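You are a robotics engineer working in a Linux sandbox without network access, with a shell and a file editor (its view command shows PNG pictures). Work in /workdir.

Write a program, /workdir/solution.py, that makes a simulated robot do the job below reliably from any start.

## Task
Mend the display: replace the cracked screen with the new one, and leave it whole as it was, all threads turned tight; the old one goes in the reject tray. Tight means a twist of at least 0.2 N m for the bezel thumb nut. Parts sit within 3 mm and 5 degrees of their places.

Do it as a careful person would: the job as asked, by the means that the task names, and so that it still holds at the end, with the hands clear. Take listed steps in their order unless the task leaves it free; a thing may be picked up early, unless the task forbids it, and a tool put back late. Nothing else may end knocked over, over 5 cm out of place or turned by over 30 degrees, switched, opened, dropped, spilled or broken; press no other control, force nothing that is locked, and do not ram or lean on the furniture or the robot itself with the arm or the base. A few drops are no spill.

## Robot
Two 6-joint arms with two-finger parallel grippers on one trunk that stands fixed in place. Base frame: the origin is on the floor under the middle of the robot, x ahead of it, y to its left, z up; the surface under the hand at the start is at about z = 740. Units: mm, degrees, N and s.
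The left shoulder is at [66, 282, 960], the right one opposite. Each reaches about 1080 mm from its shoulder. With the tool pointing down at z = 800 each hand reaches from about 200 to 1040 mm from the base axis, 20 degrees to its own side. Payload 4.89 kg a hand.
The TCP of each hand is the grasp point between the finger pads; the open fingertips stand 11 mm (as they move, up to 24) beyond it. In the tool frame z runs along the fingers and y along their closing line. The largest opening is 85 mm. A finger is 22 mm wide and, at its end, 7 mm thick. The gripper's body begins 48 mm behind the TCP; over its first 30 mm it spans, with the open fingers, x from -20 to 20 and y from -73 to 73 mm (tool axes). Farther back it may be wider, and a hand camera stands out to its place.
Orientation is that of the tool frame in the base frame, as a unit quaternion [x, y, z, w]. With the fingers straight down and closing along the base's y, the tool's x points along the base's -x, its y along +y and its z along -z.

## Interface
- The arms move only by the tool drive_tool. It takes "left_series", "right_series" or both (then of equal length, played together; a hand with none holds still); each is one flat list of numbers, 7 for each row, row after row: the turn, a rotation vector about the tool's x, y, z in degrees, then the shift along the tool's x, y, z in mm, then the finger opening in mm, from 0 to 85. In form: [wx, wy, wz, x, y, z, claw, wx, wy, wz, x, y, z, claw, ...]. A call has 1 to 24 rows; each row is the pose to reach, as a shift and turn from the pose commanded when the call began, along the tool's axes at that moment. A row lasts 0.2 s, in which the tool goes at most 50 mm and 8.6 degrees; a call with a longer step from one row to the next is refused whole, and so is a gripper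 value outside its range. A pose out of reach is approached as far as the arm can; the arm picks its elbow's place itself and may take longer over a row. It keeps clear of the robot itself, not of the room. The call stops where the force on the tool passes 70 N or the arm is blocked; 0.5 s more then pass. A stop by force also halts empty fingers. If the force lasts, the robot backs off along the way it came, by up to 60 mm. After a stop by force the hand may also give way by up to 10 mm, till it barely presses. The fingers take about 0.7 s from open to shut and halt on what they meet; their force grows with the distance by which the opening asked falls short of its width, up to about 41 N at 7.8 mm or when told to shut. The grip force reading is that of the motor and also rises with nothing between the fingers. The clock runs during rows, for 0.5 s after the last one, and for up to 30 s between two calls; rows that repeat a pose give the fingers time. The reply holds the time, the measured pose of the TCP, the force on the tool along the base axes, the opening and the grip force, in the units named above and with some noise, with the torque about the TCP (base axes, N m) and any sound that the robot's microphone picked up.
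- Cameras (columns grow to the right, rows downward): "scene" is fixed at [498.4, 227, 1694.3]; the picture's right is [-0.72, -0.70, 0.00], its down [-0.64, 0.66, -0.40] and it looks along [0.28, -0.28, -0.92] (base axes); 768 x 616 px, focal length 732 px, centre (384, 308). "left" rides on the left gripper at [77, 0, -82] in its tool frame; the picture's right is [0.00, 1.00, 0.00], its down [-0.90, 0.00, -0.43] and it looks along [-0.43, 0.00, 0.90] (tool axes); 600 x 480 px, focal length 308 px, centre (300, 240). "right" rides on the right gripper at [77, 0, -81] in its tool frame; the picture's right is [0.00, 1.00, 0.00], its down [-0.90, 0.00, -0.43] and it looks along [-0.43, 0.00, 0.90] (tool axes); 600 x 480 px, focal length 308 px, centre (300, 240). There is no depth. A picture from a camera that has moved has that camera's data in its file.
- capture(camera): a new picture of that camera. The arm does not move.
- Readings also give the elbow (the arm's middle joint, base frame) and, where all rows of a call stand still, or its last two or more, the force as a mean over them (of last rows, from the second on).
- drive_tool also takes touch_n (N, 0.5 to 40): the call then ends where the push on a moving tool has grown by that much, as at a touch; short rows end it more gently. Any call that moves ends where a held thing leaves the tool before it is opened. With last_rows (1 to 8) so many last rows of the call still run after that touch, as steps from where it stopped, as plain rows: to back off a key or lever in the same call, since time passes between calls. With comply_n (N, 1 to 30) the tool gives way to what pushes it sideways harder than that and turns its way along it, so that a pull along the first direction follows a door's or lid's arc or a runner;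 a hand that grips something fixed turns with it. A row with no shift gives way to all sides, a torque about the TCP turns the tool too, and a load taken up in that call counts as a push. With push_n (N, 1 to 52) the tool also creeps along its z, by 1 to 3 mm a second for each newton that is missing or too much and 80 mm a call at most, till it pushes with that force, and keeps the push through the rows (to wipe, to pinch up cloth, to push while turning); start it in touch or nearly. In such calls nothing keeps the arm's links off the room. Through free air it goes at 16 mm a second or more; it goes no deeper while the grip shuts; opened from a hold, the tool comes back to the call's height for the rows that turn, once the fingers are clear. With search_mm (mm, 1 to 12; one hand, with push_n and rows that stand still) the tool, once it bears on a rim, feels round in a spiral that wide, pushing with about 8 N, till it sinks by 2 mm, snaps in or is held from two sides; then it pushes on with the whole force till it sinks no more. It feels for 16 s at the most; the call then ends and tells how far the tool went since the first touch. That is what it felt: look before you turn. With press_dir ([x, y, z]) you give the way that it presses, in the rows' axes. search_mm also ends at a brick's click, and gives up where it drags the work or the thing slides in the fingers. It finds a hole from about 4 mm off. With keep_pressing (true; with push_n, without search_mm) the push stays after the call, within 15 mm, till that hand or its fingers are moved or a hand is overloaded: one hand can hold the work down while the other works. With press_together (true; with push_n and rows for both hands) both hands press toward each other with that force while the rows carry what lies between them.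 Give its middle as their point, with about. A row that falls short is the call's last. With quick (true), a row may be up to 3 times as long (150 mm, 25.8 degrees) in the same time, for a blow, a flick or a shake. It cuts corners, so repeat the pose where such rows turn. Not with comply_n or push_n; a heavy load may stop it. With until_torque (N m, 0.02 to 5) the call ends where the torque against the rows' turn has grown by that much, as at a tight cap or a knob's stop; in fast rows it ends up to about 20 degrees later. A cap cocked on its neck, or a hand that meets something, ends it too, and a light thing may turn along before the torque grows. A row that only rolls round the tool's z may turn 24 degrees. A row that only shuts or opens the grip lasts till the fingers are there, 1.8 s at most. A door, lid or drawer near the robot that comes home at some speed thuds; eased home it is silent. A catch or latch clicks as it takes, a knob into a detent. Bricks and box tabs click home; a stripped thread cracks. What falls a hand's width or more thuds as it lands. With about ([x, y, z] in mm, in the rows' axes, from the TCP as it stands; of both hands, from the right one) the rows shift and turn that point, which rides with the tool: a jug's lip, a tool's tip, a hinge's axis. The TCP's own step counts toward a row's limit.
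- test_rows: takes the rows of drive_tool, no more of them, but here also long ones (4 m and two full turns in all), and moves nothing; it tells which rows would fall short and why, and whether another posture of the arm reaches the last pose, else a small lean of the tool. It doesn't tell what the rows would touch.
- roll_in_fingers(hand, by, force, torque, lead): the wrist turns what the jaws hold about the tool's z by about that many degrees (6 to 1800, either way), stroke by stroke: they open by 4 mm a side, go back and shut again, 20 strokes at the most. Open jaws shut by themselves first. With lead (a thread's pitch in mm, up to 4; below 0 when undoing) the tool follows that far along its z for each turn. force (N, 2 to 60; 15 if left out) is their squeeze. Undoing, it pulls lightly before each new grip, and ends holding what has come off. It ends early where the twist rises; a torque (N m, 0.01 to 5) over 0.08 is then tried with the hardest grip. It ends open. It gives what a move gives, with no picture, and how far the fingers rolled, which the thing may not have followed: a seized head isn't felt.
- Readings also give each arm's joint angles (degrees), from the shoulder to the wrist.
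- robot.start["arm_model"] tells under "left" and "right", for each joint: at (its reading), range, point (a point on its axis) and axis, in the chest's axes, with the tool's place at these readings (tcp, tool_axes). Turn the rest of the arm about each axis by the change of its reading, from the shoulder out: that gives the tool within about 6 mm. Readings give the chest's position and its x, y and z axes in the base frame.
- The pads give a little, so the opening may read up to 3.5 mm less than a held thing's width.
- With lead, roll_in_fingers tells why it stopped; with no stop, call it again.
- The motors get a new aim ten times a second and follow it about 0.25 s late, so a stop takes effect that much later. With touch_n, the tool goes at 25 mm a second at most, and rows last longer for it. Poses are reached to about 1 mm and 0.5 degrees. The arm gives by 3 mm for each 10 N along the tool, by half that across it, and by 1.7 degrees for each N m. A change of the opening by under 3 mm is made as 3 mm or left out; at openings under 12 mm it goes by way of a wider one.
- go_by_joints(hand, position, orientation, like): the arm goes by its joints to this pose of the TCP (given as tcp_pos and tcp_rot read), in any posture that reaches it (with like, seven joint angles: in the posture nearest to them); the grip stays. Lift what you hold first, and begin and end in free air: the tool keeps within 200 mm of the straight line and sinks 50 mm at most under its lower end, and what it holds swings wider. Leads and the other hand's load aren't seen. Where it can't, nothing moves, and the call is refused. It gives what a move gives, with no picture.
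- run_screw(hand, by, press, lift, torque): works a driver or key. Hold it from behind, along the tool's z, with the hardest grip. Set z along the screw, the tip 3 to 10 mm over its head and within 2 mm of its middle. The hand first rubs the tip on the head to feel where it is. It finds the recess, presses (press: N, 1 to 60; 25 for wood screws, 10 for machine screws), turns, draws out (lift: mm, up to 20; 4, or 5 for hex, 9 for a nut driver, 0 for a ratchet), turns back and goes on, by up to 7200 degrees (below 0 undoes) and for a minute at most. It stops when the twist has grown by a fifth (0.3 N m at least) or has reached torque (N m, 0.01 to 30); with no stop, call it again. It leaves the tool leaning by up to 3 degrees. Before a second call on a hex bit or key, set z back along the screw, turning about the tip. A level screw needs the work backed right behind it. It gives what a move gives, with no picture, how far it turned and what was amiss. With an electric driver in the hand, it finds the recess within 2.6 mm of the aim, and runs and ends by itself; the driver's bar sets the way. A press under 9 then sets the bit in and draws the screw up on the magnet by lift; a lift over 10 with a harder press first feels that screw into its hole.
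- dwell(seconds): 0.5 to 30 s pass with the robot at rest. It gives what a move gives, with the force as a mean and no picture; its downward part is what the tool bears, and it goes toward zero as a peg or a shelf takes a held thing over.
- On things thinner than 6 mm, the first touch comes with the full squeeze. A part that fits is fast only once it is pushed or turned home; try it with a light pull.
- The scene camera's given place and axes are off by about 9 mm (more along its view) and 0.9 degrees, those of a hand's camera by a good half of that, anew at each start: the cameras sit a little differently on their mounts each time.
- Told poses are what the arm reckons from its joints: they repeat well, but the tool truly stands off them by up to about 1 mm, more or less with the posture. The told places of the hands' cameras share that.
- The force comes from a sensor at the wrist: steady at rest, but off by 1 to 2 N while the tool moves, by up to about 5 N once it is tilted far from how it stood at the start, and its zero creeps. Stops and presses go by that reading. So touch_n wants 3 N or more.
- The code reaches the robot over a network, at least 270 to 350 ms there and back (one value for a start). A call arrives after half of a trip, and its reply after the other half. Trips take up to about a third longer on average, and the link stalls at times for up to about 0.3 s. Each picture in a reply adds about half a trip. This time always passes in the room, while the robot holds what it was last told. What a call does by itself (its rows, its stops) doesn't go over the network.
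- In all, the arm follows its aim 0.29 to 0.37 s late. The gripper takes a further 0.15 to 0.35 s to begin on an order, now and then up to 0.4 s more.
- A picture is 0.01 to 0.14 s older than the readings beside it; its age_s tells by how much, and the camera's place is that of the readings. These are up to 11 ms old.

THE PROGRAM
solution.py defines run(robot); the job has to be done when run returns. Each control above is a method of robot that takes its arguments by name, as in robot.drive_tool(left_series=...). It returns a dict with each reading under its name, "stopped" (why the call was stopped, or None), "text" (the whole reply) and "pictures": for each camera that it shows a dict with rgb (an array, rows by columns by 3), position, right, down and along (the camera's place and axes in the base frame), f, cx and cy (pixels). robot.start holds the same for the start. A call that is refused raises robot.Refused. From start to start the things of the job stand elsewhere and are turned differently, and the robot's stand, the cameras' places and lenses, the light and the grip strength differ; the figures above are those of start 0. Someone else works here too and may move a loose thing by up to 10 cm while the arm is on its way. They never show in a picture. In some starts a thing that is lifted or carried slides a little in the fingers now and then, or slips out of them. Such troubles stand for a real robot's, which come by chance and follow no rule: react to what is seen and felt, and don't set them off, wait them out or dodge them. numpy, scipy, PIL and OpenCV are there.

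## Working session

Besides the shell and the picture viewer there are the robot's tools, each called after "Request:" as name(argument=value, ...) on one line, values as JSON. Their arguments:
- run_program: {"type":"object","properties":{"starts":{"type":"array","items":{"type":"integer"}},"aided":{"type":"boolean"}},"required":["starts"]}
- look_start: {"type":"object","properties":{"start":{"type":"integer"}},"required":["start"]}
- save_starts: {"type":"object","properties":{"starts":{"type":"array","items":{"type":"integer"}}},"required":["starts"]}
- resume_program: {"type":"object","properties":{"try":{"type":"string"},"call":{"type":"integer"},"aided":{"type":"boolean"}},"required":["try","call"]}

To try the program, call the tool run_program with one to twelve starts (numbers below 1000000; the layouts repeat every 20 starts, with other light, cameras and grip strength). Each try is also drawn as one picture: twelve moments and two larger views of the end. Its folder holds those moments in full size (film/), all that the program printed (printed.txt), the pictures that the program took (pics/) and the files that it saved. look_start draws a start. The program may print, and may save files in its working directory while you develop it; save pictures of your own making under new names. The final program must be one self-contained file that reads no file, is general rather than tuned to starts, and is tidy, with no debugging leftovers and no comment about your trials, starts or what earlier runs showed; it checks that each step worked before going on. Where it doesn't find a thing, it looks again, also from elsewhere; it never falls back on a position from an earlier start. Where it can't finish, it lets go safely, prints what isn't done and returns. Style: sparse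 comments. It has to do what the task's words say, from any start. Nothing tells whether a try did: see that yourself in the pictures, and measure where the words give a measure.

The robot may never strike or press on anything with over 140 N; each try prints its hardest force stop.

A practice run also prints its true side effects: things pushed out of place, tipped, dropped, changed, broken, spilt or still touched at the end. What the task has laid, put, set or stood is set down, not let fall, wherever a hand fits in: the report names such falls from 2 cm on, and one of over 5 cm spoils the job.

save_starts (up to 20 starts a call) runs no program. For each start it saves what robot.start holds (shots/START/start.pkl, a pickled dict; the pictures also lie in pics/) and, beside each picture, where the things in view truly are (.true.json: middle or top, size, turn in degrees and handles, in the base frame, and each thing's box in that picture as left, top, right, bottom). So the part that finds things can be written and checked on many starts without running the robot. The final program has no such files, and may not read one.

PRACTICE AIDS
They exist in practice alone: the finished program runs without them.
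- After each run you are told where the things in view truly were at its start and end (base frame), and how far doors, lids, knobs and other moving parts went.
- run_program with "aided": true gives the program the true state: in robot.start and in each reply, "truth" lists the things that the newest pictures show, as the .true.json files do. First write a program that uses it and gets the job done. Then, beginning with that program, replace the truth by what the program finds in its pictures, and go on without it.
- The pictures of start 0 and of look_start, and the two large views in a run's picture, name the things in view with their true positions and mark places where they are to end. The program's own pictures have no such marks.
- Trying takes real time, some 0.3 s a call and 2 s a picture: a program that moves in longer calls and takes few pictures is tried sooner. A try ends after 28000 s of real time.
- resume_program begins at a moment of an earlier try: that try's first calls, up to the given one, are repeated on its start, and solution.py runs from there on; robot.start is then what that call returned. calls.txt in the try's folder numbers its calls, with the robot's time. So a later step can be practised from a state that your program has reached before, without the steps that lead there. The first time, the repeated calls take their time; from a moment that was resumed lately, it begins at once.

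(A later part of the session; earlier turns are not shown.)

```bash
cd /workdir; ls runs | tail -5; wc -l dev/vision.py dev/arm.py dev/job.py; cat dev/job.py
```

```text
030_start122
030_start161
030_start181
030_start189
030_start234
  511 dev/vision.py
  173 dev/arm.py
  651 dev/job.py
 1335 total


# ---------------------------------------------------------------- the job

class Part:
    """A part: its height in the display, where it was last known to be, and where it may be put down."""

    def __init__(self, name, kind, seat=None, cracked=None):
        self.name, self.kind, self.seat, self.cracked = name, kind, seat, cracked
        self.pose = self.home = self.target = None
        self.misses = self.drags = self.gap = 0
        self.hemmed = self.astray = False


def on_board(arm, ahead, left, up):
    """A level pose along the display, counted from the board under the display's middle."""
    return flat(arm.site.at([ahead, left, up]), arm.site.yaw + 90)


def across_board(arm, ahead, left, up):
    return flat(arm.site.at([ahead, left, up]), arm.site.yaw)


def room(points, things):
    """How far each point keeps from those things (kind, pose) that stand higher than it; below zero within them."""
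    return np.min([np.where(points[:, 2] < pose.p[2], kind.distance(*pose.inv().at(points).T[:2]), np.inf)
                   for kind, pose in things], 0)


def first(results):
    return next(filter(None, results), None)


def next_offset(tried):
    """The offset at which a part most likely goes in, given those at which it did not."""
    grid = np.stack(np.mgrid[-30:31, -30:31], -1) / 10
    chance = np.exp(-np.linalg.norm(grid, axis=2) / 0.55)
    for offset in tried:
        chance *= 1 - 0.8 * np.exp(-(np.linalg.norm(grid - offset, axis=2) / 0.5) ** 4)
    return grid.reshape(-1, 2)[cv2.GaussianBlur(chance, (0, 0), 3).argmax()]


class Job:
    def __init__(self, robot):
        self.robot = robot
        self.left, self.right = Arm(robot, "left"), Arm(robot, "right")
        self.nuts = {arm: Part(f"{arm.name} nut", NUT, NUT_TOP) for arm in (self.left, self.right)}
        self.bezel = Part("bezel", BEZEL, BEZEL_TOP)
        self.window = Part("window", WINDOW, WINDOW_TOP)
        self.old = Part("cracked screen", SCREEN, SCREEN_TOP, cracked=True)
        self.new = Part("new screen", SCREEN, SCREEN_TOP, cracked=False)
        self.tray = Part("tray", TRAY)
        self.rails = Part("rails", RAILS)
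        self.busy = None

    def steps(self):
        left, right = self.left, self.right
        return [("find the display with the left hand", self.survey, left),
                ("find the display with the right hand", self.survey, right),
                ("take the right nut off", self.remove_nut, right),
                ("take the left nut off", self.remove_nut, left),
                ("take the bezel off", self.park, left, self.bezel, 35),
                ("take the window out", self.park, left, self.window, -48),
                ("put the cracked screen in the tray", self.reject, right),
                ("put the new screen in", self.refit, right, self.new, EMPTY_HOUSING),
                ("put the window back", self.refit, left, self.window, HOUSING),
                ("put the bezel back", self.refit, left, self.bezel, HOUSING),
                ("screw the left nut on", self.screw_on, left),
                ("screw the right nut on", self.screw_on, right),
                ("turn the right nut snug", self.tighten, right, SNUG),
                ("tighten the left nut", self.tighten, left, TIGHT),
                ("tighten the right nut", self.tighten, right, TIGHT),
                ("check the left nut", self.tighten, left, TIGHT)]

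    # ---- finding things

    def rough_display(self, arm):
        """Yield likely places of the display: from the first pictures, then from new ones."""
        if self.left.site:
            yield on_board(self.left, 0, 0, BEZEL_TOP)
        middle = flat((750, 0, BOARD_Z + BEZEL_TOP), 90)
        views = {name: View(picture) for name, picture in self.robot.start["pictures"].items()}
        for hand in (self.left, self.right):
            views[hand.name].hide_gripper(views[hand.name].told * hand.mount.inv(), 85)
        found = [candidates([view], DISPLAY, middle, 300, 45, 1)[0] for view in views.values()]
        yield from (pose for score, pose in sorted(found, key=lambda c: -c[0]) if score > 0.35)
        for x, y in ((750, 50), (650, 200), (850, 200), (650, -50)):
            arm.move(arm.within_reach(hanging([x, y * arm.side, BOARD_Z + 280], 180)), 85)
            yield candidates([arm.look()], DISPLAY, middle, 300, 90, 1)[0][1].facing(90)

    def survey(self, arm):
        """Find the display, and true up the hand's camera on it from several sides and by touch."""
        for rough in self.rough_display(arm):
            arm.move(arm.within_reach(hanging(rough.p + UP * 130, arm.outward)), 85)
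            display = spot(arm.look(), DISPLAY, rough, 70, 20)
            if display:
                break
        else:
            raise Retry("the display is not to be seen")
        fits = [display]
        for turn, ahead, out, height in ((180, 0, 0, 75), (90, 35, -50, 85), (90, 35, 60, 85), (0, 0, 65, 110),
                                         (0, -55, 10, 90), (0, 0, 0, 70)):
            p = display.p + [ahead, out * arm.side, height]
            arm.move(arm.within_reach(hanging(p, arm.outward + turn * arm.side)))
            fits.append(spot(arm.look(), DISPLAY, display, 25, 6))
        fits = [found for found in fits if found and found.tilt < 3]
        if len(fits) < 6:
            raise Retry("the display does not show clearly")
        arm.fix, display, _ = calibrate(fits, flat(display.p, display.yaw))
        arm.lift(10)
        board = arm.probe(display.at([arm.side * STUD, 0, NUT_TOP - BEZEL_TOP]), 14) - NUT_TOP
        arm.fix, display, misfit = calibrate(fits, display.at_height(board + BEZEL_TOP))
        if misfit > 0.6:
            raise Retry("the pictures of the display do not agree")
        arm.site = flat(display.at_height(board).p, display.yaw - 90)
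        self.nuts[arm].pose = on_board(arm, 0, STUD * arm.side, NUT_TOP)
        self.nuts[arm].home = on_board(arm, -80, STUD * arm.side, NUT.height)
        if arm is self.left:
            for part in (self.bezel, self.window, self.old):
                part.pose = on_board(arm, 0, 0, part.seat)
            self.new.pose = on_board(arm, -60, -260, RAIL_TOP + SCREEN.height)
            self.tray.pose = on_board(arm, 70, -250, TRAY_RIM)
            self.rails.pose = across_board(arm, 50, 250, RAIL_TOP)

    @staticmethod
    def look_at(arm, p, height, heading=None):
        arm.travel(hanging(p + UP * height, heading or arm.outward), None if arm.load else 85)
        return arm.look()

    def view_display(self, arm):
        return self.look_at(arm, arm.site.at([0, 8 * arm.side, 0]), CLEAR)

    def close_look(self, arm, part, pose):
        kind = part.kind
        heading = arm.outward if kind is RAILS else self.heading(arm, part, pose)
        aside = flat(pose.p, heading).at([-55 * kind.round, 0, 0])
        height = max(arm.site.p[2] + CLEAR - pose.p[2], 60) + 50 * (kind in (TRAY, RAILS))
        return self.look_at(arm, aside, height, heading)

    def roam(self, arm, last):
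        """Yield wide views round a place, each with the pose that it looks at."""
        for dx, dy in ((0, 0), (-70, 80), (70, 80), (70, -80), (-70, -80), (0, -160), (0, 160), (-150, 0), (150, 0)):
            p = last.at_height(arm.site.p[2] + 15).p + [dx, dy, 0]
            yield self.look_at(arm, p, 165), flat(p, last.yaw)

    def search(self, arm, part):
        """Look for a part where it was last seen and then round about, and measure it from close by."""
        kind, last = part.kind, part.pose
        lowest = arm.site.p[2] + kind.height

        def plausible(pose):
            if part.cracked is not None and (crack_share(pose.view, pose) > 0.025) != part.cracked:
                return False
            return pose.tilt < 70 and -14 < pose.p[2] - lowest < 55

        def spot_in(view, near, radius, turn):
            if arm.load:
                view.hide((arm.pose * arm.grip).at(arm.load.kind.corners(2)))
            return spot(view, kind, near, radius, turn, [lowest + z for z in kind.levels], plausible)

        found = spot_in(arm.look() if arm.load else self.close_look(arm, part, last), last, 40, 24)
        roughs = filter(None, (spot_in(view, near, 150, 90) for view, near in self.roam(arm, last)))
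        return found or first(spot_in(self.close_look(arm, part, rough), rough, 20, 12) for rough in roughs)

    def search_nut(self, arm, nut):
        """A nut that does not stand where it was left may lie any way up, and is looked at from three sides."""
        last = nut.pose
        heights = [arm.site.p[2] + z + 13 for z in NUT.levels]
        others = [other.pose for other in self.nuts.values() if other is not nut]
        tried = list(others)

        def fits(views, near, radius, besides):
            found = tumbled_nuts(views, near, radius, heights)
            return [pose for pose in found if all(apart(pose, other) > 22 for other in besides)]

        def sure(pose):
            ahead, _, up = arm.site.inv().at(pose.at([0, 0, -NUT.height / 2]))
            return pose.support > 0.55 and pose.lead > 100 and up > 6 + TABLE * (abs(ahead) > 100)

        def examine(near):
            tried.append(near)
            stands = [flat(near.p, arm.outward).at([ahead, left, 0]) for ahead, left in ((-50, 0), (0, 55), (0, -55))]
            found = first(filter(sure, fits([self.look_at(arm, p, 60) for p in stands], near, 60, others)))
            return fit(found.view, NUT, flat(found.p, 0), LEVEL) if found and found.tilt < 20 else found

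        if last.tilt < 20 and not nut.misses:
            found = best_fit(self.close_look(arm, nut, last), NUT, [last], lambda pose: apart(pose, last) < 3)
            if found:
                return found
        roughs = (first(fits([view], near, 150, tried)) for view, near in self.roam(arm, last))
        return examine(last) or first(examine(rough) for rough in roughs if rough and rough.support > 0.7)

    def find(self, arm, part):
        kind = part.kind
        found = self.search_nut(arm, part) if kind is NUT else self.search(arm, part)
        if not found:
            raise Retry(f"the {part.name} is not to be seen")
        seated = apart(found, arm.site) < 4 or self.on_stud(arm, found)
        heights = [part.seat + part.gap] if seated else [kind.height + z for z in kind.rests]
        part.pose = levelled(found, kind, arm.site.p[2] + np.array(heights))
        return part.pose

    @staticmethod
    def on_stud(arm, pose):
        return apart(pose, on_board(arm, 0, STUD * arm.side, 0)) < 3.5

    @staticmethod
    def heading(arm, part, pose):
        if part.kind.round:
            return arm.outward + arm.side * (0, 0, 90, 0, 45, 135)[part.misses % 6]
        heading = pose.facing(arm.outward).yaw
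        return heading if 40 < heading < 320 else (heading + 180) % 360

    # ---- handling things

    def take(self, arm, part, target):
        if not arm.load:
            self.find(arm, part)
            self.grasp(arm, part, target)

    def obstacles(self, arm, part):
        others = [self.tray, self.rails, self.bezel, self.window, self.old, self.new, *self.nuts.values()]
        fixed = [(FIXTURE, on_board(arm, 0, 0, PCB_TOP)), (STAND, across_board(arm, -60, -260, RAIL_TOP))]
        return fixed + [(other.kind, other.pose) for other in others if other is not part]

    def way_out(self, arm, part):
        """Where to drag a part: downhill, away from other things and into reach. Repeated drags vary the way."""
        pose, obstacles = part.pose, self.obstacles(arm, part)
        footprint = flat(pose.at_height(arm.site.p[2]).p, pose.yaw).at(part.kind.face())
        before = np.minimum(room(footprint, obstacles), 5)

        def cost(way):
            after = room(footprint + way, obstacles)
            crowding = np.mean(np.maximum(25 - after, 0) ** 2) / 25 + max(np.max(before - after), 0)
            stretch = max(20 - arm.spare_reach(hanging(pose.p + way + UP * 20, 0)), 0)
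            return crowding + 0.4 * stretch - way @ pose.R.apply(UP)

        ways = sorted((flat(np.zeros(3), yaw).at([DRAG, 0, 0]) for yaw in range(0, 360, 30)), key=cost)
        return ways[(0, 0, 1, 2, 0, 3, 4)[part.drags % 7]]

    def drag(self, arm, part):
        """Drag a part with the fingertips on its top."""
        opening = max(part.kind.width - 22, 0)
        on_top = hanging(part.pose.p, self.heading(arm, part, part.pose))
        touching = arm.leaning_in(on_top, 40).shifted(z=-tip(opening))
        arm.travel(touching.raised(25), opening)
        if arm.move(touching.raised(-5), step=3, touch=3.5):
            arm.drag(self.way_out(arm, part))

    def push_off(self, arm, part):
        """Push a part off the housing by its raised edge, in the middle and near the outer end by turns."""
        pose = part.pose.facing(arm.outward)
        side = np.sign(pose.slopes[1])
        edge = pose.at([45 * (part.drags % 4 > 1), side * part.kind.width / 2, -part.kind.height])
        downhill = flat(np.zeros(3), pose.yaw).at([0, -side, 0])
        behind = arm.leaning_in(hanging(edge - 12 * downhill, self.heading(arm, part, pose)), 40).shifted(z=-tip(0))
        arm.travel(behind.raised(25), 0)
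        if arm.move(behind.raised(-2), step=3, touch=3.5):
            arm.lift(1.5)
        arm.move(Pose(arm.aim.p + (5 + DRAG) * downhill, arm.aim.R), step=2, touch=8)

    def needs_room(self, arm, part):
        """Whether a flat part on the board is hemmed in, leans on something or lies under the bezel."""
        pose, kind = part.pose, part.kind
        if kind.round or pose.at(kind.corners())[:, 2].min() > arm.site.p[2] + RAIL_TOP + 3:
            return False
        covered = part is self.window and room(pose.at(kind.face()), [(BEZEL, self.bezel.pose)]).min() < 1
        return part.hemmed or abs(pose.slopes[1]) > 15 or covered

    def make_room(self, arm, part):
        """Move a part a little way, and find it again."""
        at_housing = abs(arm.site.inv().at(part.pose.p)[1]) < 115
        if at_housing and 15 < abs(part.pose.slopes[1]) < 40 and part.drags % 2 == 0:
            self.push_off(arm, part)
        else:
            self.drag(arm, part)
        part.drags += 1
        part.hemmed = False
        arm.lift(25, step=10)
        self.find(arm, part)

    def grip_pose(self, arm, part, found, target, play):
        """Where to take a part: within reach both here and at its target, with room for the fingers, and
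        elsewhere along it after misses."""
        kind, pitch, clear = part.kind, found.slopes[0], arm.site.p[2] + CLEAR
        wanted = (0, 0, 26, -26, 42, -42)[part.misses % 6] * (1 if pitch >= 0 else -1)
        bite = kind.bite - 5 * (kind.round and part.misses > 1)
        fingertips = box(np.linspace(-11, 11, 5), np.array([-1, 1]) * ((kind.width + play) / 2 + FINGER), [-bite])
< truncated lines 299-315 >
...ing(arm, part, part.pose)
        found = flat(part.pose.p, heading) if kind.round else part.pose.facing(heading)
        play = 6 if part.misses and not kind.round else 14
        goal = self.grip_pose(arm, part, found, target, play)
        if not goal:
            self.make_room(arm, part)
            raise Retry(f"the {part.name} was out of reach")
        part.misses += 1
        part.hemmed = not arm.straddle(goal, kind.width, kind.bite, play)
        if part.hemmed:
            raise Retry(f"the fingers met something beside the {part.name}")
        empty = arm.force
        arm.set_claw(0)
        if not -3.5 < arm.opening - kind.width < 1.6:
            raise Retry(f"the fingers missed the {part.name}")
        if np.hypot(*(arm.force - empty)[:2]) > 1.5:
            arm.move(Pose(arm.pose.p, arm.aim.R).at_height(arm.aim.p[2]))
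        start = arm.aim
        arm.load, arm.grip = part, Pose((arm.pose.inv() * found).p * [1, 0, 1], goal.R.inv() * found.R)
        arm.lift(8, step=2.5)
        if arm.feel()[2] < empty[2] - 2.2:
            arm.move(start, step=2.5, touch=5)
            arm.load = None
            raise Retry(f"something came along with the {part.name}")
        part.misses = 0

    @staticmethod
    def check_grip(arm):
        view = arm.look()
        arm.grip = arm.pose.inv() * held_pose(view, arm.load.kind, arm.pose * arm.grip)

    def carry(self, arm, target):
        """Bring the held part above its target: lengthwise and over the studs at the display, lower beyond it."""
        kind, held = arm.load.kind, arm.aim * arm.grip

        def near(pose):
            ahead, left, _ = np.abs(arm.site.inv().at(pose.p))
            return left < 120 + kind.length / 2 and (ahead < 58 or not kind.round)

        def height(pose):
            return arm.site.p[2] + (STUD_TOP if near(pose) else TRAY_RIM) + 8 + kind.height

        way = [target]
        if not kind.round and near(held) != near(target):
            way.insert(0, on_board(arm, 0, arm.side * (115 + kind.length / 2), 0).facing(target.yaw))
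        rise = max(height(held), height(way[0]) - 25) - held.at(kind.corners())[:, 2].min() - kind.height
        if rise > 1:
            arm.lift(rise, step=20)
        self.check_grip(arm)
        held = arm.aim * arm.grip
        if held.tilt > 2:
            arm.move(flat(held.p, held.yaw) * arm.grip.inv())
        for pose in way:
            if arm.move(pose.at_height(height(pose)) * arm.grip.inv(), step=10, touch=6):
                arm.lift(10)
                raise Retry(f"something is in the way of the {arm.load.name}")
            self.check_grip(arm)

    @staticmethod
    def lower(arm, target, above, below):
        """Lower the held part till it bears, slowly near the target. Returns how far above it the part is then."""
        goal = target * arm.grip.inv()
        if not arm.move(goal.raised(above), step=4, touch=4) and not arm.move(goal.raised(-below), step=1.2, touch=3.5):
            raise Retry(f"the {arm.load.name} found nothing to rest on")
        return arm.pose.p[2] - goal.p[2]

    def set_down(self, arm, target):
        target = target.facing(arm.outward)
        self.carry(arm, target)
        if self.lower(arm, target, 5, 20) > 10:
            arm.load.home = Pose(target.p + arm.site.R.apply([-45, 0, 0]), target.R)
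            raise Retry(f"something is in the way of the {arm.load.name}")
        arm.release()

    def insert(self, arm, target, rim):
        """Lower the held part into its seat, which begins rim above the target, feeling round for it."""
        part = arm.load
        target = target.facing(arm.outward).shifted(x=part.kind.bias)
        self.carry(arm, target)
        tried, lag = [], np.zeros(2)
        for _ in range(12):
            offset = next_offset(tried) - lag
            goal = Pose(target.p + [*offset, 0], target.R)
            if tried:
                arm.move(goal.raised(rim + 3) * arm.grip.inv())
            if self.lower(arm, goal, rim + 2, 4) < 2.6:
                return
            tried.append(((arm.pose * arm.grip).p - target.p)[:2])
            lag = np.clip((lag + 2 * (tried[-1] - offset)) / 3, -1, 1)
            arm.lift(4)
            self.check_grip(arm)
        self.set_down(arm, part.home)
        part.astray = False
        raise Retry(f"the {part.name} does not go in")

    # ---- the flat parts

    def park(self, arm, part, ahead):
        if not part.home:
            rails = self.find(arm, self.rails).facing(0)
            part.home = flat(rails.at([ahead, 0, part.kind.height]), rails.yaw + 90)
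        self.take(arm, part, part.home)
        self.set_down(arm, part.home)

    def rejected(self, arm):
        tray = self.find(arm, self.tray)
        corners = tray.inv().at(self.find(arm, self.old).at(SCREEN.corners()))
        return (np.abs(corners[:, :2]) < [TRAY.length / 2, TRAY.width / 2]).all() and corners[:, 2].max() < 2

    def reject(self, arm):
        if not arm.load:
            if self.rejected(arm):
                return
            self.grasp(arm, self.old, self.tray.pose)
        self.carry(arm, self.tray.pose.facing(arm.outward))
        self.set_down(arm, self.find(arm, self.tray).raised(TRAY_FLOOR + SCREEN.height - TRAY_RIM))
        if not self.rejected(arm):
            raise Retry("the cracked screen does not lie in the tray")

    def find_housing(self, arm, kind):
        """Measure the open housing. If it has shifted, both arms count from its new place."""
        near = on_board(arm, 0, 0, PCB_TOP)
        for height in (CLEAR, CLEAR + 40):
            view = self.look_at(arm, arm.site.at([0, 8 * arm.side, 0]), height)
            found = best_fit(view, kind, (near.shifted(x, y) for x, y in spiral(16, 4)))
            if found:
                if apart(found, near) > 2:
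                    for hand in (self.left, self.right):
                        hand.site = found * near.inv() * hand.site
                return found
        raise Retry("the housing does not show clearly")

    def refit(self, arm, part, housing):
        if part.astray:
            self.take(arm, part, part.home)
            self.set_down(arm, part.home)
            part.astray = False
        target = self.find_housing(arm, housing).raised(part.seat - PCB_TOP)
        found = self.find(arm, part)
        part.home = part.home or flat(found.p, found.yaw)
        self.grasp(arm, part, target)
        part.astray = True
        self.insert(arm, target, 16 if part is self.bezel else CRADLE_TOP - part.seat + part.kind.height)
        arm.release()
        if not lies_at(self.view_display(arm), part.kind, target):
            raise Retry(f"the {part.name} does not lie in its seat")

    # ---- the nuts

    def turn_up(self, arm, nut):
        """Bring a toppled nut to its place, the head inward; from there, turn it up as far as the hand can lean."""
        pose, inward = nut.pose, arm.outward + 180
        x, y, z = pose.R.apply(UP)
        azimuth = inward if pose.tilt > 165 else np.degrees(np.arctan2(y, x))
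        offsets = [k * arm.side for k in (0, -180, -90, -45, -135)]
        offsets = [k for k in offsets if abs(wrap(azimuth + k - arm.mid_heading)) < 155]
        offset = offsets[max(nut.misses - 2, 0) % len(offsets)]
        ready = apart(pose, nut.home) < 30 and abs(wrap(azimuth - inward)) < 25 and nut.misses < 2
        lean, turn = (-20, min(pose.tilt - 90 * (pose.tilt > 105), 80)) if ready else (0, 0)
        bite = min(13 * np.hypot(x, y) + 6 * abs(z) - 6, 6) - 4.5 * (nut.misses > 1)

        def hold(head, heading, lean):
            return hanging(head, heading).nudged([0, 0, 0, 0, lean, 0]).shifted(3, 0, bite - tip(NUT.width))

        nut.misses += 1
        if not arm.straddle(hold(pose.at([0, 0, -HEAD / 2]), azimuth + offset, lean), NUT.width, NUT.height):
            raise Retry(f"the fingers met something beside the {nut.name}")
        arm.set_claw(0)
        if not 10 < arm.opening < 30:
            raise Retry(f"the fingers missed the {nut.name}")
        nut.pose, nut.misses = Pose(nut.home.p, pose.R), 0
        goal = hold(nut.home.at([0, 0, -HEAD / 2]), inward + offset, lean + turn)
        high = max(arm.site.p[2] + CLEAR + 20, arm.aim.p[2] + 20)
        arm.move(arm.aim.at_height(high), step=10)
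        arm.move(goal.at_height(high), step=10)
        if not arm.move(goal.raised(8), step=4, touch=4):
            arm.move(goal.raised(-12), step=1.2, touch=3.5)
        arm.set_claw(NUT_GAP)
        arm.lift(30, step=8)

    def upright_nut(self, arm):
        nut = self.nuts[arm]
        for _ in range(8):
            if self.find(arm, nut).tilt < 20:
                return nut.pose
            self.turn_up(arm, nut)
        raise Retry(f"the {nut.name} does not stay upright")

    def reach_nut(self, arm):
        """Put the open fingers round the nut on its stud."""
        nut = self.nuts[arm]
        top = nut.pose.at_height(arm.site.p[2] + NUT_TOP + nut.gap)
        arm.travel(hanging(top.p + UP * (tip(NUT.width) + 8), arm.outward), NUT_GAP)
        if arm.move(arm.aim.raised(-8 - NUT.bite), step=3, touch=5):
            raise Retry(f"the fingers met something beside the {nut.name}")

    @staticmethod
    def regrip_nut(arm, angle):
        """Take the nut anew with the wrist wound back. Returns the twist that the open hand reads."""
        if arm.claw != NUT_GAP:
            arm.set_claw(NUT_GAP)
        arm.wind_to(arm.mid_heading + angle)
        idle = arm.moment[2]
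        arm.set_claw(0)
        if abs(arm.opening - NUT.width) > 3.5:
            raise Retry("the fingers missed the nut")
        return idle

    def measure_gap(self, arm):
        """Let go of the nut and feel how far it stands above its old height."""
        nut = self.nuts[arm]
        arm.set_claw(NUT_GAP)
        arm.lift(NUT.bite + 12)
        seat = nut.pose.at_height(arm.site.p[2] + NUT_TOP)
        nut.gap = arm.probe(seat.raised(nut.gap).p, 8) - seat.p[2]
        return nut.gap

    def undo_nut(self, arm):
        nut = self.nuts[arm]
        self.reach_nut(arm)
        empty = arm.feel()[2]
        for _ in range(12):
            self.regrip_nut(arm, -STROKE / 2)
            gap = min(nut.gap + PITCH * STROKE / 360, THREAD)
            arm.roll(STROKE, 23.6, gap - nut.gap)
            nut.gap = gap
            if gap == THREAD and self.nut_lifts_off(arm, empty):
                arm.load, arm.grip = nut, Pose([0, 0, tip(NUT.width) - NUT.bite], FLIP)
                return
        raise Retry(f"the {nut.name} does not come off")

    @staticmethod
    def nut_lifts_off(arm, empty):
        """Lift the nut off its stud, unless the display's weight hangs on it."""
        start = arm.aim
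        for height in (3.5, PILOT + 3):
            arm.move(start.raised(height), step=1.5)
            if arm.feel()[2] < empty - 1.7:
                arm.move(start, step=1.5)
                return False
        return True

    def remove_nut(self, arm):
        nut = self.nuts[arm]
        if not arm.load:
            if self.on_stud(arm, self.upright_nut(arm)):
                self.undo_nut(arm)
            else:
                self.grasp(arm, nut, nut.home)
        self.set_down(arm, nut.home)

    def start_nut(self, arm):
        """Set the nut on its stud. It stays in the fingers."""
        nut = self.nuts[arm]
        if not arm.load:
            near = on_board(arm, 0, arm.side * STUD, STUD_TOP)
            guesses = [near.shifted(x, y) for x, y in spiral(3, 1.5)]
            stud = best_fit(self.view_display(arm), STUD_END, guesses, lambda pose: apart(pose, near) < 4)
            nut.target = (stud or near).raised(NUT.height - PILOT)
            if self.on_stud(arm, self.upright_nut(arm)):
                return self.reach_nut(arm)
            self.grasp(arm, nut, nut.target)
        self.insert(arm, nut.target, PILOT)
        arm.load, nut.pose, nut.gap = None, arm.pose * arm.grip, THREAD

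    def screw_on(self, arm):
        """Run the nut down till it nearly bears. One nut tightened alone would tip the bezel."""
        nut = self.nuts[arm]
        self.start_nut(arm)
        for _ in range(5):
            angle, jammed = (0.88 * nut.gap - 0.1) / PITCH * 360, False
            while angle > 1 and not jammed:
                self.regrip_nut(arm, STROKE / 2)
                stroke = min(angle, STROKE)
                arm.roll(-stroke, 23.6, -PITCH * stroke / 360, until_torque=0.2)
                nut.gap -= PITCH * stroke / 360
                angle, jammed = angle - stroke, arm.stopped
            if abs(self.measure_gap(arm)) < 0.5 or -1.5 < nut.gap < 0:
                return
            if jammed and nut.gap > 1.5:
                self.undo_nut(arm)
                break
            self.reach_nut(arm)
        raise Retry(f"the {nut.name} does not run down")

    def tighten(self, arm, torque):
        """Turn the nut on in small steps, till the hand feels the torque or slips at well over the one asked for."""
        nut = self.nuts[arm]
        self.reach_nut(arm)
        idle = self.regrip_nut(arm, STROKE / 2)
        twists = []
        for _ in range(int(STROKE / 5)):
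            arm.roll(-5, 5, 0)
            twists.append(arm.moment[2] - idle)
            if twists[-1] >= torque or max(twists) > ENOUGH and np.argmax(twists) < len(twists) - 14:
                break
        gap = self.measure_gap(arm)
        if max(twists) < min(torque, ENOUGH):
            raise Retry(f"the {nut.name} does not get tight")
        if not -1.5 < gap < 0.8:
            raise Retry(f"the {nut.name} is not at its old height")

    # ---- running

    @staticmethod
    def retire(arm):
        if arm.site:
            arm.travel(hanging(arm.site.at([-170, 330 * arm.side, 200]), 180), 85)

    def attempt(self, step, arm, *args):
        for _ in range(TRIES):
            try:
                if self.busy and self.busy is not arm:
                    self.retire(self.busy)
                self.busy = arm
                arm.loosen()
                return step(arm, *args)
            except Retry as why:
                print(f"Setback: {why}.")
        raise Failed(f"{TRIES} setbacks in one step")

    def let_go(self):
        """Put down what is held, and take the hand clear."""
        arm = self.busy
        with suppress(Retry):
            if arm.load and arm.load.home:
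                self.set_down(arm, arm.load.home)
        with suppress(Retry):
            if arm.load:
                arm.move(arm.aim.raised(-120), step=2, touch=3.5)
                arm.release()
        with suppress(Retry):
            arm.loosen()
            self.retire(arm)


def run(robot):
    job = Job(robot)
    steps = job.steps()
    try:
        while steps:
            job.attempt(*steps[0][1:])
            steps.pop(0)
    except (Failed, robot.Refused) as why:
        print(f"Giving up: {why}.")
    job.let_go()
    print(f"Not done: {'; '.join(step[0] for step in steps)}." if steps else "The display is mended.")
```

```bash
cd /workdir; cat dev/arm.py; cat dev/build.py
```

```text
# ---------------------------------------------------------------- arms

SHORT = "it fell short"


class Arm:
    """One arm: the pose it was last told (aim), its readings, its camera and what it holds."""

    def __init__(self, robot, name):
        self.robot, self.name, self.side = robot, name, 1 if name == "left" else -1
        self.outward = 180 - 90 * self.side
        self.root = np.add(robot.start["chest position"], robot.start["arm_model"][name]["point"][0])
        self.read(robot.start)
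        self.aim, self.claw = self.pose, min(self.opening, 85.0)
        self.mount = self.pose.inv() * camera_pose(robot.start["pictures"][name])
        self.fix = np.zeros(6)
        self.site = self.load = self.grip = None

    def read(self, reply):
        position, rotation, force, moment, self.opening, joints = (
            reply[f"{self.name}_{key}"]
            for key in ("tcp_pos", "tcp_rot", "wrist_force", "moment", "opening", "joint angles"))
        self.pose = Pose(position, Rot.from_quat(rotation))
        self.force, self.moment = np.array(reply.get(f"{self.name}_mean force", force)), np.array(moment)
        self.mid_heading = 180 - self.side * joints[0]
        self.heading = self.mid_heading + self.side * joints[6]
        self.stopped = reply["stopped"]

    def spare_reach(self, tool):
        """How much farther out the hand could go from this pose."""
        wrist = tool.shifted(z=-242).p - self.root
        return np.hypot(np.sqrt(817 ** 2 - wrist[2] ** 2) + 100, 133) - np.linalg.norm(wrist[:2])

    def within_reach(self, tool):
        return Pose(tool.p + unit((self.root - tool.p) * [1, 1, 0]) * max(0.0, 12 - self.spare_reach(tool)), tool.R)

    def leaning_in(self, tool, spare):
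        """The pose leaned toward the shoulder, as far as it takes to have so much reach to spare."""
        axis = unit(np.cross(UP, self.root - tool.p))
        poses = [Pose(tool.p, Rot.from_rotvec(axis * lean, degrees=True) * tool.R) for lean in range(0, 25, 4)]
        return next((pose for pose in poses if self.spare_reach(pose) > spare), poses[-1])

    def play(self, poses, turns=None, **options):
        """Run poses as rows, and keep track of the aim where the call stops early."""
        steps = [self.aim.inv() * pose for pose in poses]
        turns = turns or [step.R.as_rotvec(degrees=True) for step in steps]
        series = [float(v) for step, turn in zip(steps, turns) for v in (*turn, *step.p, self.claw)]
        self.read(self.robot.drive_tool(**{f"{self.name}_series": series}, **options))
        start, self.aim = self.aim, poses[-1]
        if self.stopped:
            way = self.aim.p - start.p
            share = np.clip((self.pose.p - start.p) @ way / max(way @ way, 1e-6), 0, 1)
            turn = Rot.from_euler("z", wrap(self.pose.yaw - self.aim.yaw) * (abs(turns[-1][2]) > 5), degrees=True)
            self.aim = Pose(start.p + share * way, turn * self.aim.R)
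        if np.linalg.norm(self.aim.p - self.pose.p) > 5 or abs(wrap(self.aim.yaw - self.pose.yaw)) > 3:
            self.aim, self.stopped = self.pose, self.stopped or SHORT
        if self.load and self.opening < self.load.kind.width - 6:
            self.lose()

    def lose(self):
        part, self.load = self.load, None
        part.pose, part.misses = flat(self.aim.at(self.grip.p), (self.aim * self.grip).yaw), 1
        raise Retry(f"the {part.name} slipped out of the fingers")

    def move(self, goal, claw=None, step=35.0, touch=None):
        """Go straight to a pose, the wrist turning within its range. Returns whether it touched."""
        self.claw = self.claw if claw is None else claw
        start = self.aim
        heading = self.heading + wrap(start.yaw - self.heading)
        turn = wrap(goal.yaw - heading)
        if abs(heading + turn - self.mid_heading) > 172 and abs(turn) > 10:
            turn -= 360 * np.sign(turn)
        leans = [(hanging(p.p, p.yaw).inv() * p).R.as_rotvec(degrees=True) for p in (start, goal)]
        way = goal.p - start.p
        rows = int(max(np.linalg.norm(way) / step, (abs(turn) + np.linalg.norm(leans[1] - leans[0])) / 8)) + 1
        path = [hanging(start.p + way * t, heading + turn * t).nudged([0, 0, 0, *(leans[0] * (1 - t) + leans[1] * t)])
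                for t in np.arange(1, rows + 1) / rows]
        path += [] if touch else path[-1:] * 2
        for row in range(0, len(path), 20):
            self.play(path[row:row + 20], **({"touch_n": touch} if touch else {}))
            if self.stopped and touch and self.stopped != SHORT:
                return True
            if self.stopped:
                raise Retry(f"the {self.name} arm was stopped: {self.stopped}")
        if not touch and np.linalg.norm(way) > 10:
            drift = self.aim.inv() * self.pose
            self.aim = self.aim.nudged(0.2 * np.r_[drift.p, drift.R.as_rotvec(degrees=True)])
        return False

    def lift(self, height, step=35.0):
        self.move(self.aim.raised(height), step=step)

    def feel(self):
        """The force on the hand at rest."""
        self.play([self.aim] * 3)
        return self.force

    def set_claw(self, opening):
        self.claw = opening
        self.play([self.aim])

    def roll(self, angle, step, climb, **options):
        """Turn the hand about its own axis, counter-clockwise from above, while it climbs."""
        rows = int(np.ceil(abs(angle) / step))
        turns = [np.array([0.0, 0.0, -angle * i / rows]) for i in range(1, rows + 1)]
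        self.play([self.aim.nudged([0, 0, climb * t[2] / angle, *t]) for t in turns], turns, **options)

    def wind_to(self, heading, climb=0.0):
        angle = heading - self.heading - wrap(self.aim.yaw - self.heading)
        if abs(angle) > 0.5:
            self.roll(angle, 23.5, climb)

    def look(self):
        """A new picture. The camera's place is counted from the TCP's reading, so that both share their errors."""
        picture = self.robot.capture(camera=self.name)["pictures"][self.name]
        self.pose = Pose(self.pose.p, camera_pose(picture).R * self.mount.R.inv())
        view = View(picture, self.pose * self.mount, self.fix)
        view.hide_gripper(self.pose, self.opening)
        return view

    def travel(self, tool, claw=None):
        """Go to a pose, or above it, with the fingertips clear of all work."""
        z = self.site.p[2] + CLEAR
        if self.aim.p[2] < z - 2:
            self.move(self.within_reach(self.aim.at_height(z)))
        self.move(self.within_reach(tool.at_height(max(tool.p[2], z))), claw)

    def straddle(self, goal, width, depth, play=14):
        """Bring the open fingers down beside a part and near to it. Returns whether they stand free."""
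        above = goal.shifted(z=-depth - 8)
        self.travel(above, width + play)
        free = self.force
        if self.move(above, step=5, touch=5) or self.move(goal, step=3, touch=5):
            return False
        self.claw = width + 6
        for _ in range(4):
            if np.linalg.norm(self.feel() - free) > 3.5:
                return False
            if abs(goal.p[2] - self.pose.p[2]) < 0.5:
                break
            self.lift(0.7 * (goal.p[2] - self.pose.p[2]))
        return True

    def drag(self, way, push=6.0):
        """Go sideways while the fingertips press down."""
        path = [Pose(self.aim.p + way * t, self.aim.R) for t in np.linspace(0, 1, 24)]
        self.play(path, push_n=push)
        self.aim = path[-1].shifted(z=path[-1].inv().at(self.pose.p)[2] + 0.3 * push)

    def probe(self, p, span):
        """The height of the top near a point, felt with shut fingers."""
        touching = hanging(p + UP * tip(0), self.outward)
        self.move(touching.at_height(self.aim.p[2]), 0)
        if not self.move(touching.raised(-span), step=2, touch=4):
            raise Retry("the fingers did not feel the nut")
        self.lift(-1)
        top = self.pose.p[2] - tip(0)
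        self.lift(12)
        return top

    def loosen(self):
        """Open fingers that are shut on anything but the load, and draw them back."""
        if not self.load and self.claw == 0:
            self.set_claw(min(85.0, self.opening + 12))
            self.move(self.aim.shifted(z=-25), step=10)

    def release(self):
        part, self.load = self.load, None
        part.pose = self.pose * self.grip
        self.set_claw(part.kind.width + 12)
        self.lift(part.kind.bite + 8, step=8)
"""build.py final | debug [state.pkl [stop_step]] [extra=file]"""
import sys,pickle,numpy as np,re
src=''.join(open(f'/workdir/dev/{n}.py').read() for n in ('vision','arm','job'))
args=[a for a in sys.argv[1:] if '=' not in a]; opts=dict(a.split('=') for a in sys.argv[1:] if '=' in a)
if args[0]=='final':
    src=''.join(l for l in src.splitlines(True) if '# DEBUG' not in l)
else:
    res=None; stop=None
    if len(args)>1:
        d=pickle.load(open(args[1],'rb')); n=int(re.search(r'start(\d+)',args[1]).group(1))%20
        st=pickle.load(open(f'/workdir/shots/{n}/start.pkl','rb')); st.pop('truth',None)
        for p in st['pictures'].values(): p['rgb']=np.zeros((8,8,3),'uint8')
        d['start']=st; res=pickle.dumps(d); print('resume after call',d['call'],'step',d['step'])
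        stop=int(args[2]) if len(args)>2 else None
    src+=f'\n_RESUME={res!r}\n_STOP={stop!r}\n'+open('/workdir/dev/debug.py').read()
    if 'extra' in opts: src+=open(opts['extra']).read()
open('/workdir/solution.py','w').write(src)
compile(src,'s','exec')
```

```bash
cd /workdir; python dev/build.py final; wc solution.py; sed -n 295,320p dev/job.py; cat dev/brief.sh dev/calls.sh; ls runs/030_start112; grep -n "" runs/030_start112/printed.txt | cut -c1-200 | head -80
```

```text
 1334  7749 63180 solution.py
                short = max(12 - arm.spare_reach(hanging(there.shifted(place).p, 0)), 0)
                hemmed = np.clip(3 - room(found.shifted(place).at(fingertips), obstacles).min(), 0, 5)
                choices.append((12 * short + 40 * hemmed + 6 * abs(lean) + abs(place - wanted), goal))
        return min(choices, key=lambda choice: choice[0])[1] if choices else None

    def grasp(self, arm, part, target):
        kind = part.kind
        for _ in range(3):
            if self.needs_room(arm, part):
                self.make_room(arm, part)
        heading = self.heading(arm, part, part.pose)
        found = flat(part.pose.p, heading) if kind.round else part.pose.facing(heading)
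        play = 6 if part.misses and not kind.round else 14
        goal = self.grip_pose(arm, part, found, target, play)
        if not goal:
            self.make_room(arm, part)
            raise Retry(f"the {part.name} was out of reach")
        part.misses += 1
        part.hemmed = not arm.straddle(goal, kind.width, kind.bite, play)
        if part.hemmed:
            raise Retry(f"the fingers met something beside the {part.name}")
        empty = arm.force
        arm.set_claw(0)
        if not -3.5 < arm.opening - kind.width < 1.6:
            raise Retry(f"the fingers missed the {part.name}")
        if np.hypot(*(arm.force - empty)[:2]) > 1.5:
#!/bin/bash
# brief.sh run_dir : log without plain moves
grep -v "^\[[0-9]* [0-9]*s\]     [lr] \|STATE" $1/log.txt | cut -c1-${2:-150}
#!/bin/bash
# calls.sh run_dir from to
awk -v a=$2 -v b=$3 '{n=substr($1,2)+0; if (n>=a && n<=b) print}' $1/log.txt | sed 's/  */ /g' | cut -c1-${4:-200}
calls.txt
film
film.png
fit_0002_001.jpg
fit_0005_002.jpg
fit_0007_003.jpg
fit_0009_004.jpg
fit_0011_005.jpg
fit_0013_006.jpg
fit_0015_007.jpg
fit_0023_008.jpg
fit_0026_009.jpg
fit_0028_010.jpg
fit_0030_011.jpg
fit_0032_012.jpg
fit_0034_013.jpg
fit_0036_014.jpg
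fit_0046_015.jpg
fit_0082_016.jpg
fit_0084_017.jpg
fit_0092_018.jpg
fit_0128_019.jpg
fit_0131_020.jpg
fit_0138_021.jpg
fit_0140_022.jpg
fit_0149_023.jpg
fit_0152_024.jpg
fit_0158_025.jpg
fit_0167_026.jpg
fit_0169_027.jpg
fit_0171_028.jpg
fit_0178_029.jpg
fit_0180_030.jpg
fit_0189_031.jpg
fit_0195_032.jpg
fit_0197_033.jpg
fit_0199_034.jpg
fit_0206_035.jpg
fit_0213_036.jpg
fit_0220_037.jpg
fit_0225_038.jpg
fit_0232_039.jpg
fit_0238_040.jpg
fit_0245_041.jpg
fit_0254_042.jpg
fit_0256_043.jpg
fit_0258_044.jpg
fit_0266_045.jpg
fit_0268_046.jpg
fit_0277_047.jpg
fit_0283_048.jpg
fit_0285_049.jpg
fit_0294_050.jpg
fit_0297_051.jpg
fit_0299_052.jpg
fit_0300_053.jpg
fit_0301_054.jpg
fit_0303_055.jpg
fit_0310_056.jpg
fit_0312_057.jpg
fit_0314_058.jpg
fit_0316_059.jpg
fit_0325_060.jpg
fit_0327_061.jpg
fit_0329_062.jpg
fit_0333_063.jpg
fit_0338_064.jpg
fit_0343_065.jpg
fit_0348_066.jpg
fit_0356_067.jpg
fit_0359_068.jpg
fit_0361_069.jpg
fit_0370_070.jpg
fit_0375_071.jpg
fit_0384_072.jpg
fit_0391_073.jpg
fit_0400_074.jpg
fit_0402_075.jpg
fit_0409_076.jpg
fit_0411_077.jpg
fit_0420_078.jpg
fit_0422_079.jpg
fit_0424_080.jpg
fit_0431_081.jpg
fit_0433_082.jpg
fit_0435_083.jpg
fit_0446_084.jpg
fit_0448_085.jpg
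fit_0454_086.jpg
fit_0463_087.jpg
fit_0466_088.jpg
fit_0468_089.jpg
fit_0475_090.jpg
fit_0477_091.jpg
fit_0486_092.jpg
fit_0488_093.jpg
fit_0491_094.jpg
fit_0498_095.jpg
fit_0500_096.jpg
fit_0502_097.jpg
fit_0512_098.jpg
fit_0518_099.jpg
fit_0520_100.jpg
fit_0526_101.jpg
fit_0528_102.jpg
fit_0534_103.jpg
fit_0545_104.jpg
fit_0547_105.jpg
fit_0587_106.jpg
fit_0589_107.jpg
fit_0600_108.jpg
fit_0602_109.jpg
log.txt
pics
printed.txt
solution.py
state_00.pkl
state_01.pkl
state_02.pkl
state_03.pkl
state_04.pkl
state_05.pkl
state_06.pkl
state_07.pkl
state_08.pkl
state_09.pkl
state_10.pkl
state_11.pkl
state_12.pkl
state_13.pkl
state_14.pkl
state_15.pkl
1:Setback: the bezel slipped out of the fingers.
2:Setback: the window slipped out of the fingers.
3:Setback: the fingers met something beside the window.
4:Setback: the fingers met something beside the window.
5:Setback: the cracked screen slipped out of the fingers.
6:Setback: the window slipped out of the fingers.
7:Setback: the window slipped out of the fingers.
8:Setback: the bezel slipped out of the fingers.
9:Setback: the fingers missed the left nut.
10:The display is mended.
11:sim 1629.9 real 2732 calls 757
```

```bash
cd /workdir; grep -n "" runs/030_start161/printed.txt | cut -c1-200 | head -30; echo; grep -n "" runs/030_start115/printed.txt | cut -c1-200 | tail -70
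```

```text
1:Setback: the fingers did not feel the nut.
2:Setback: the bezel slipped out of the fingers.
3:Setback: the window slipped out of the fingers.
4:Setback: the fingers met something beside the window.
5:Setback: something came along with the window.
6:Setback: the cracked screen slipped out of the fingers.
7:Setback: the new screen slipped out of the fingers.
8:Setback: the window slipped out of the fingers.
9:Setback: the fingers met something beside the window.
10:Setback: the fingers met something beside the window.
11:Setback: the bezel slipped out of the fingers.
12:The display is mended.
13:sim 1623.2 real 2829 calls 770

1:Setback: the right nut slipped out of the fingers.
2:Setback: the left nut slipped out of the fingers.
3:Setback: the left nut is not to be seen.
4:Setback: the left nut is not to be seen.
5:Setback: the left nut is not to be seen.
6:Setback: the fingers met something beside the left nut.
7:Setback: the left nut is not to be seen.
8:Setback: the fingers met something beside the left nut.
9:Setback: the fingers met something beside the left nut.
10:Setback: the fingers met something beside the left nut.
11:Setback: the fingers met something beside the left nut.
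12:Setback: the fingers met something beside the left nut.
13:Setback: the fingers met something beside the left nut.
14:Setback: the fingers met something beside the left nut.
15:Setback: the fingers met something beside the left nut.
16:Giving up: 14 setbacks in one step.
17:Not done: take the left nut off; take the bezel off; take the window out; put the cracked screen in the tray; put the new screen in; put the window back; put the bezel back; screw the left nut on; 
18:sim 1548.8 real 2759 calls 496
```

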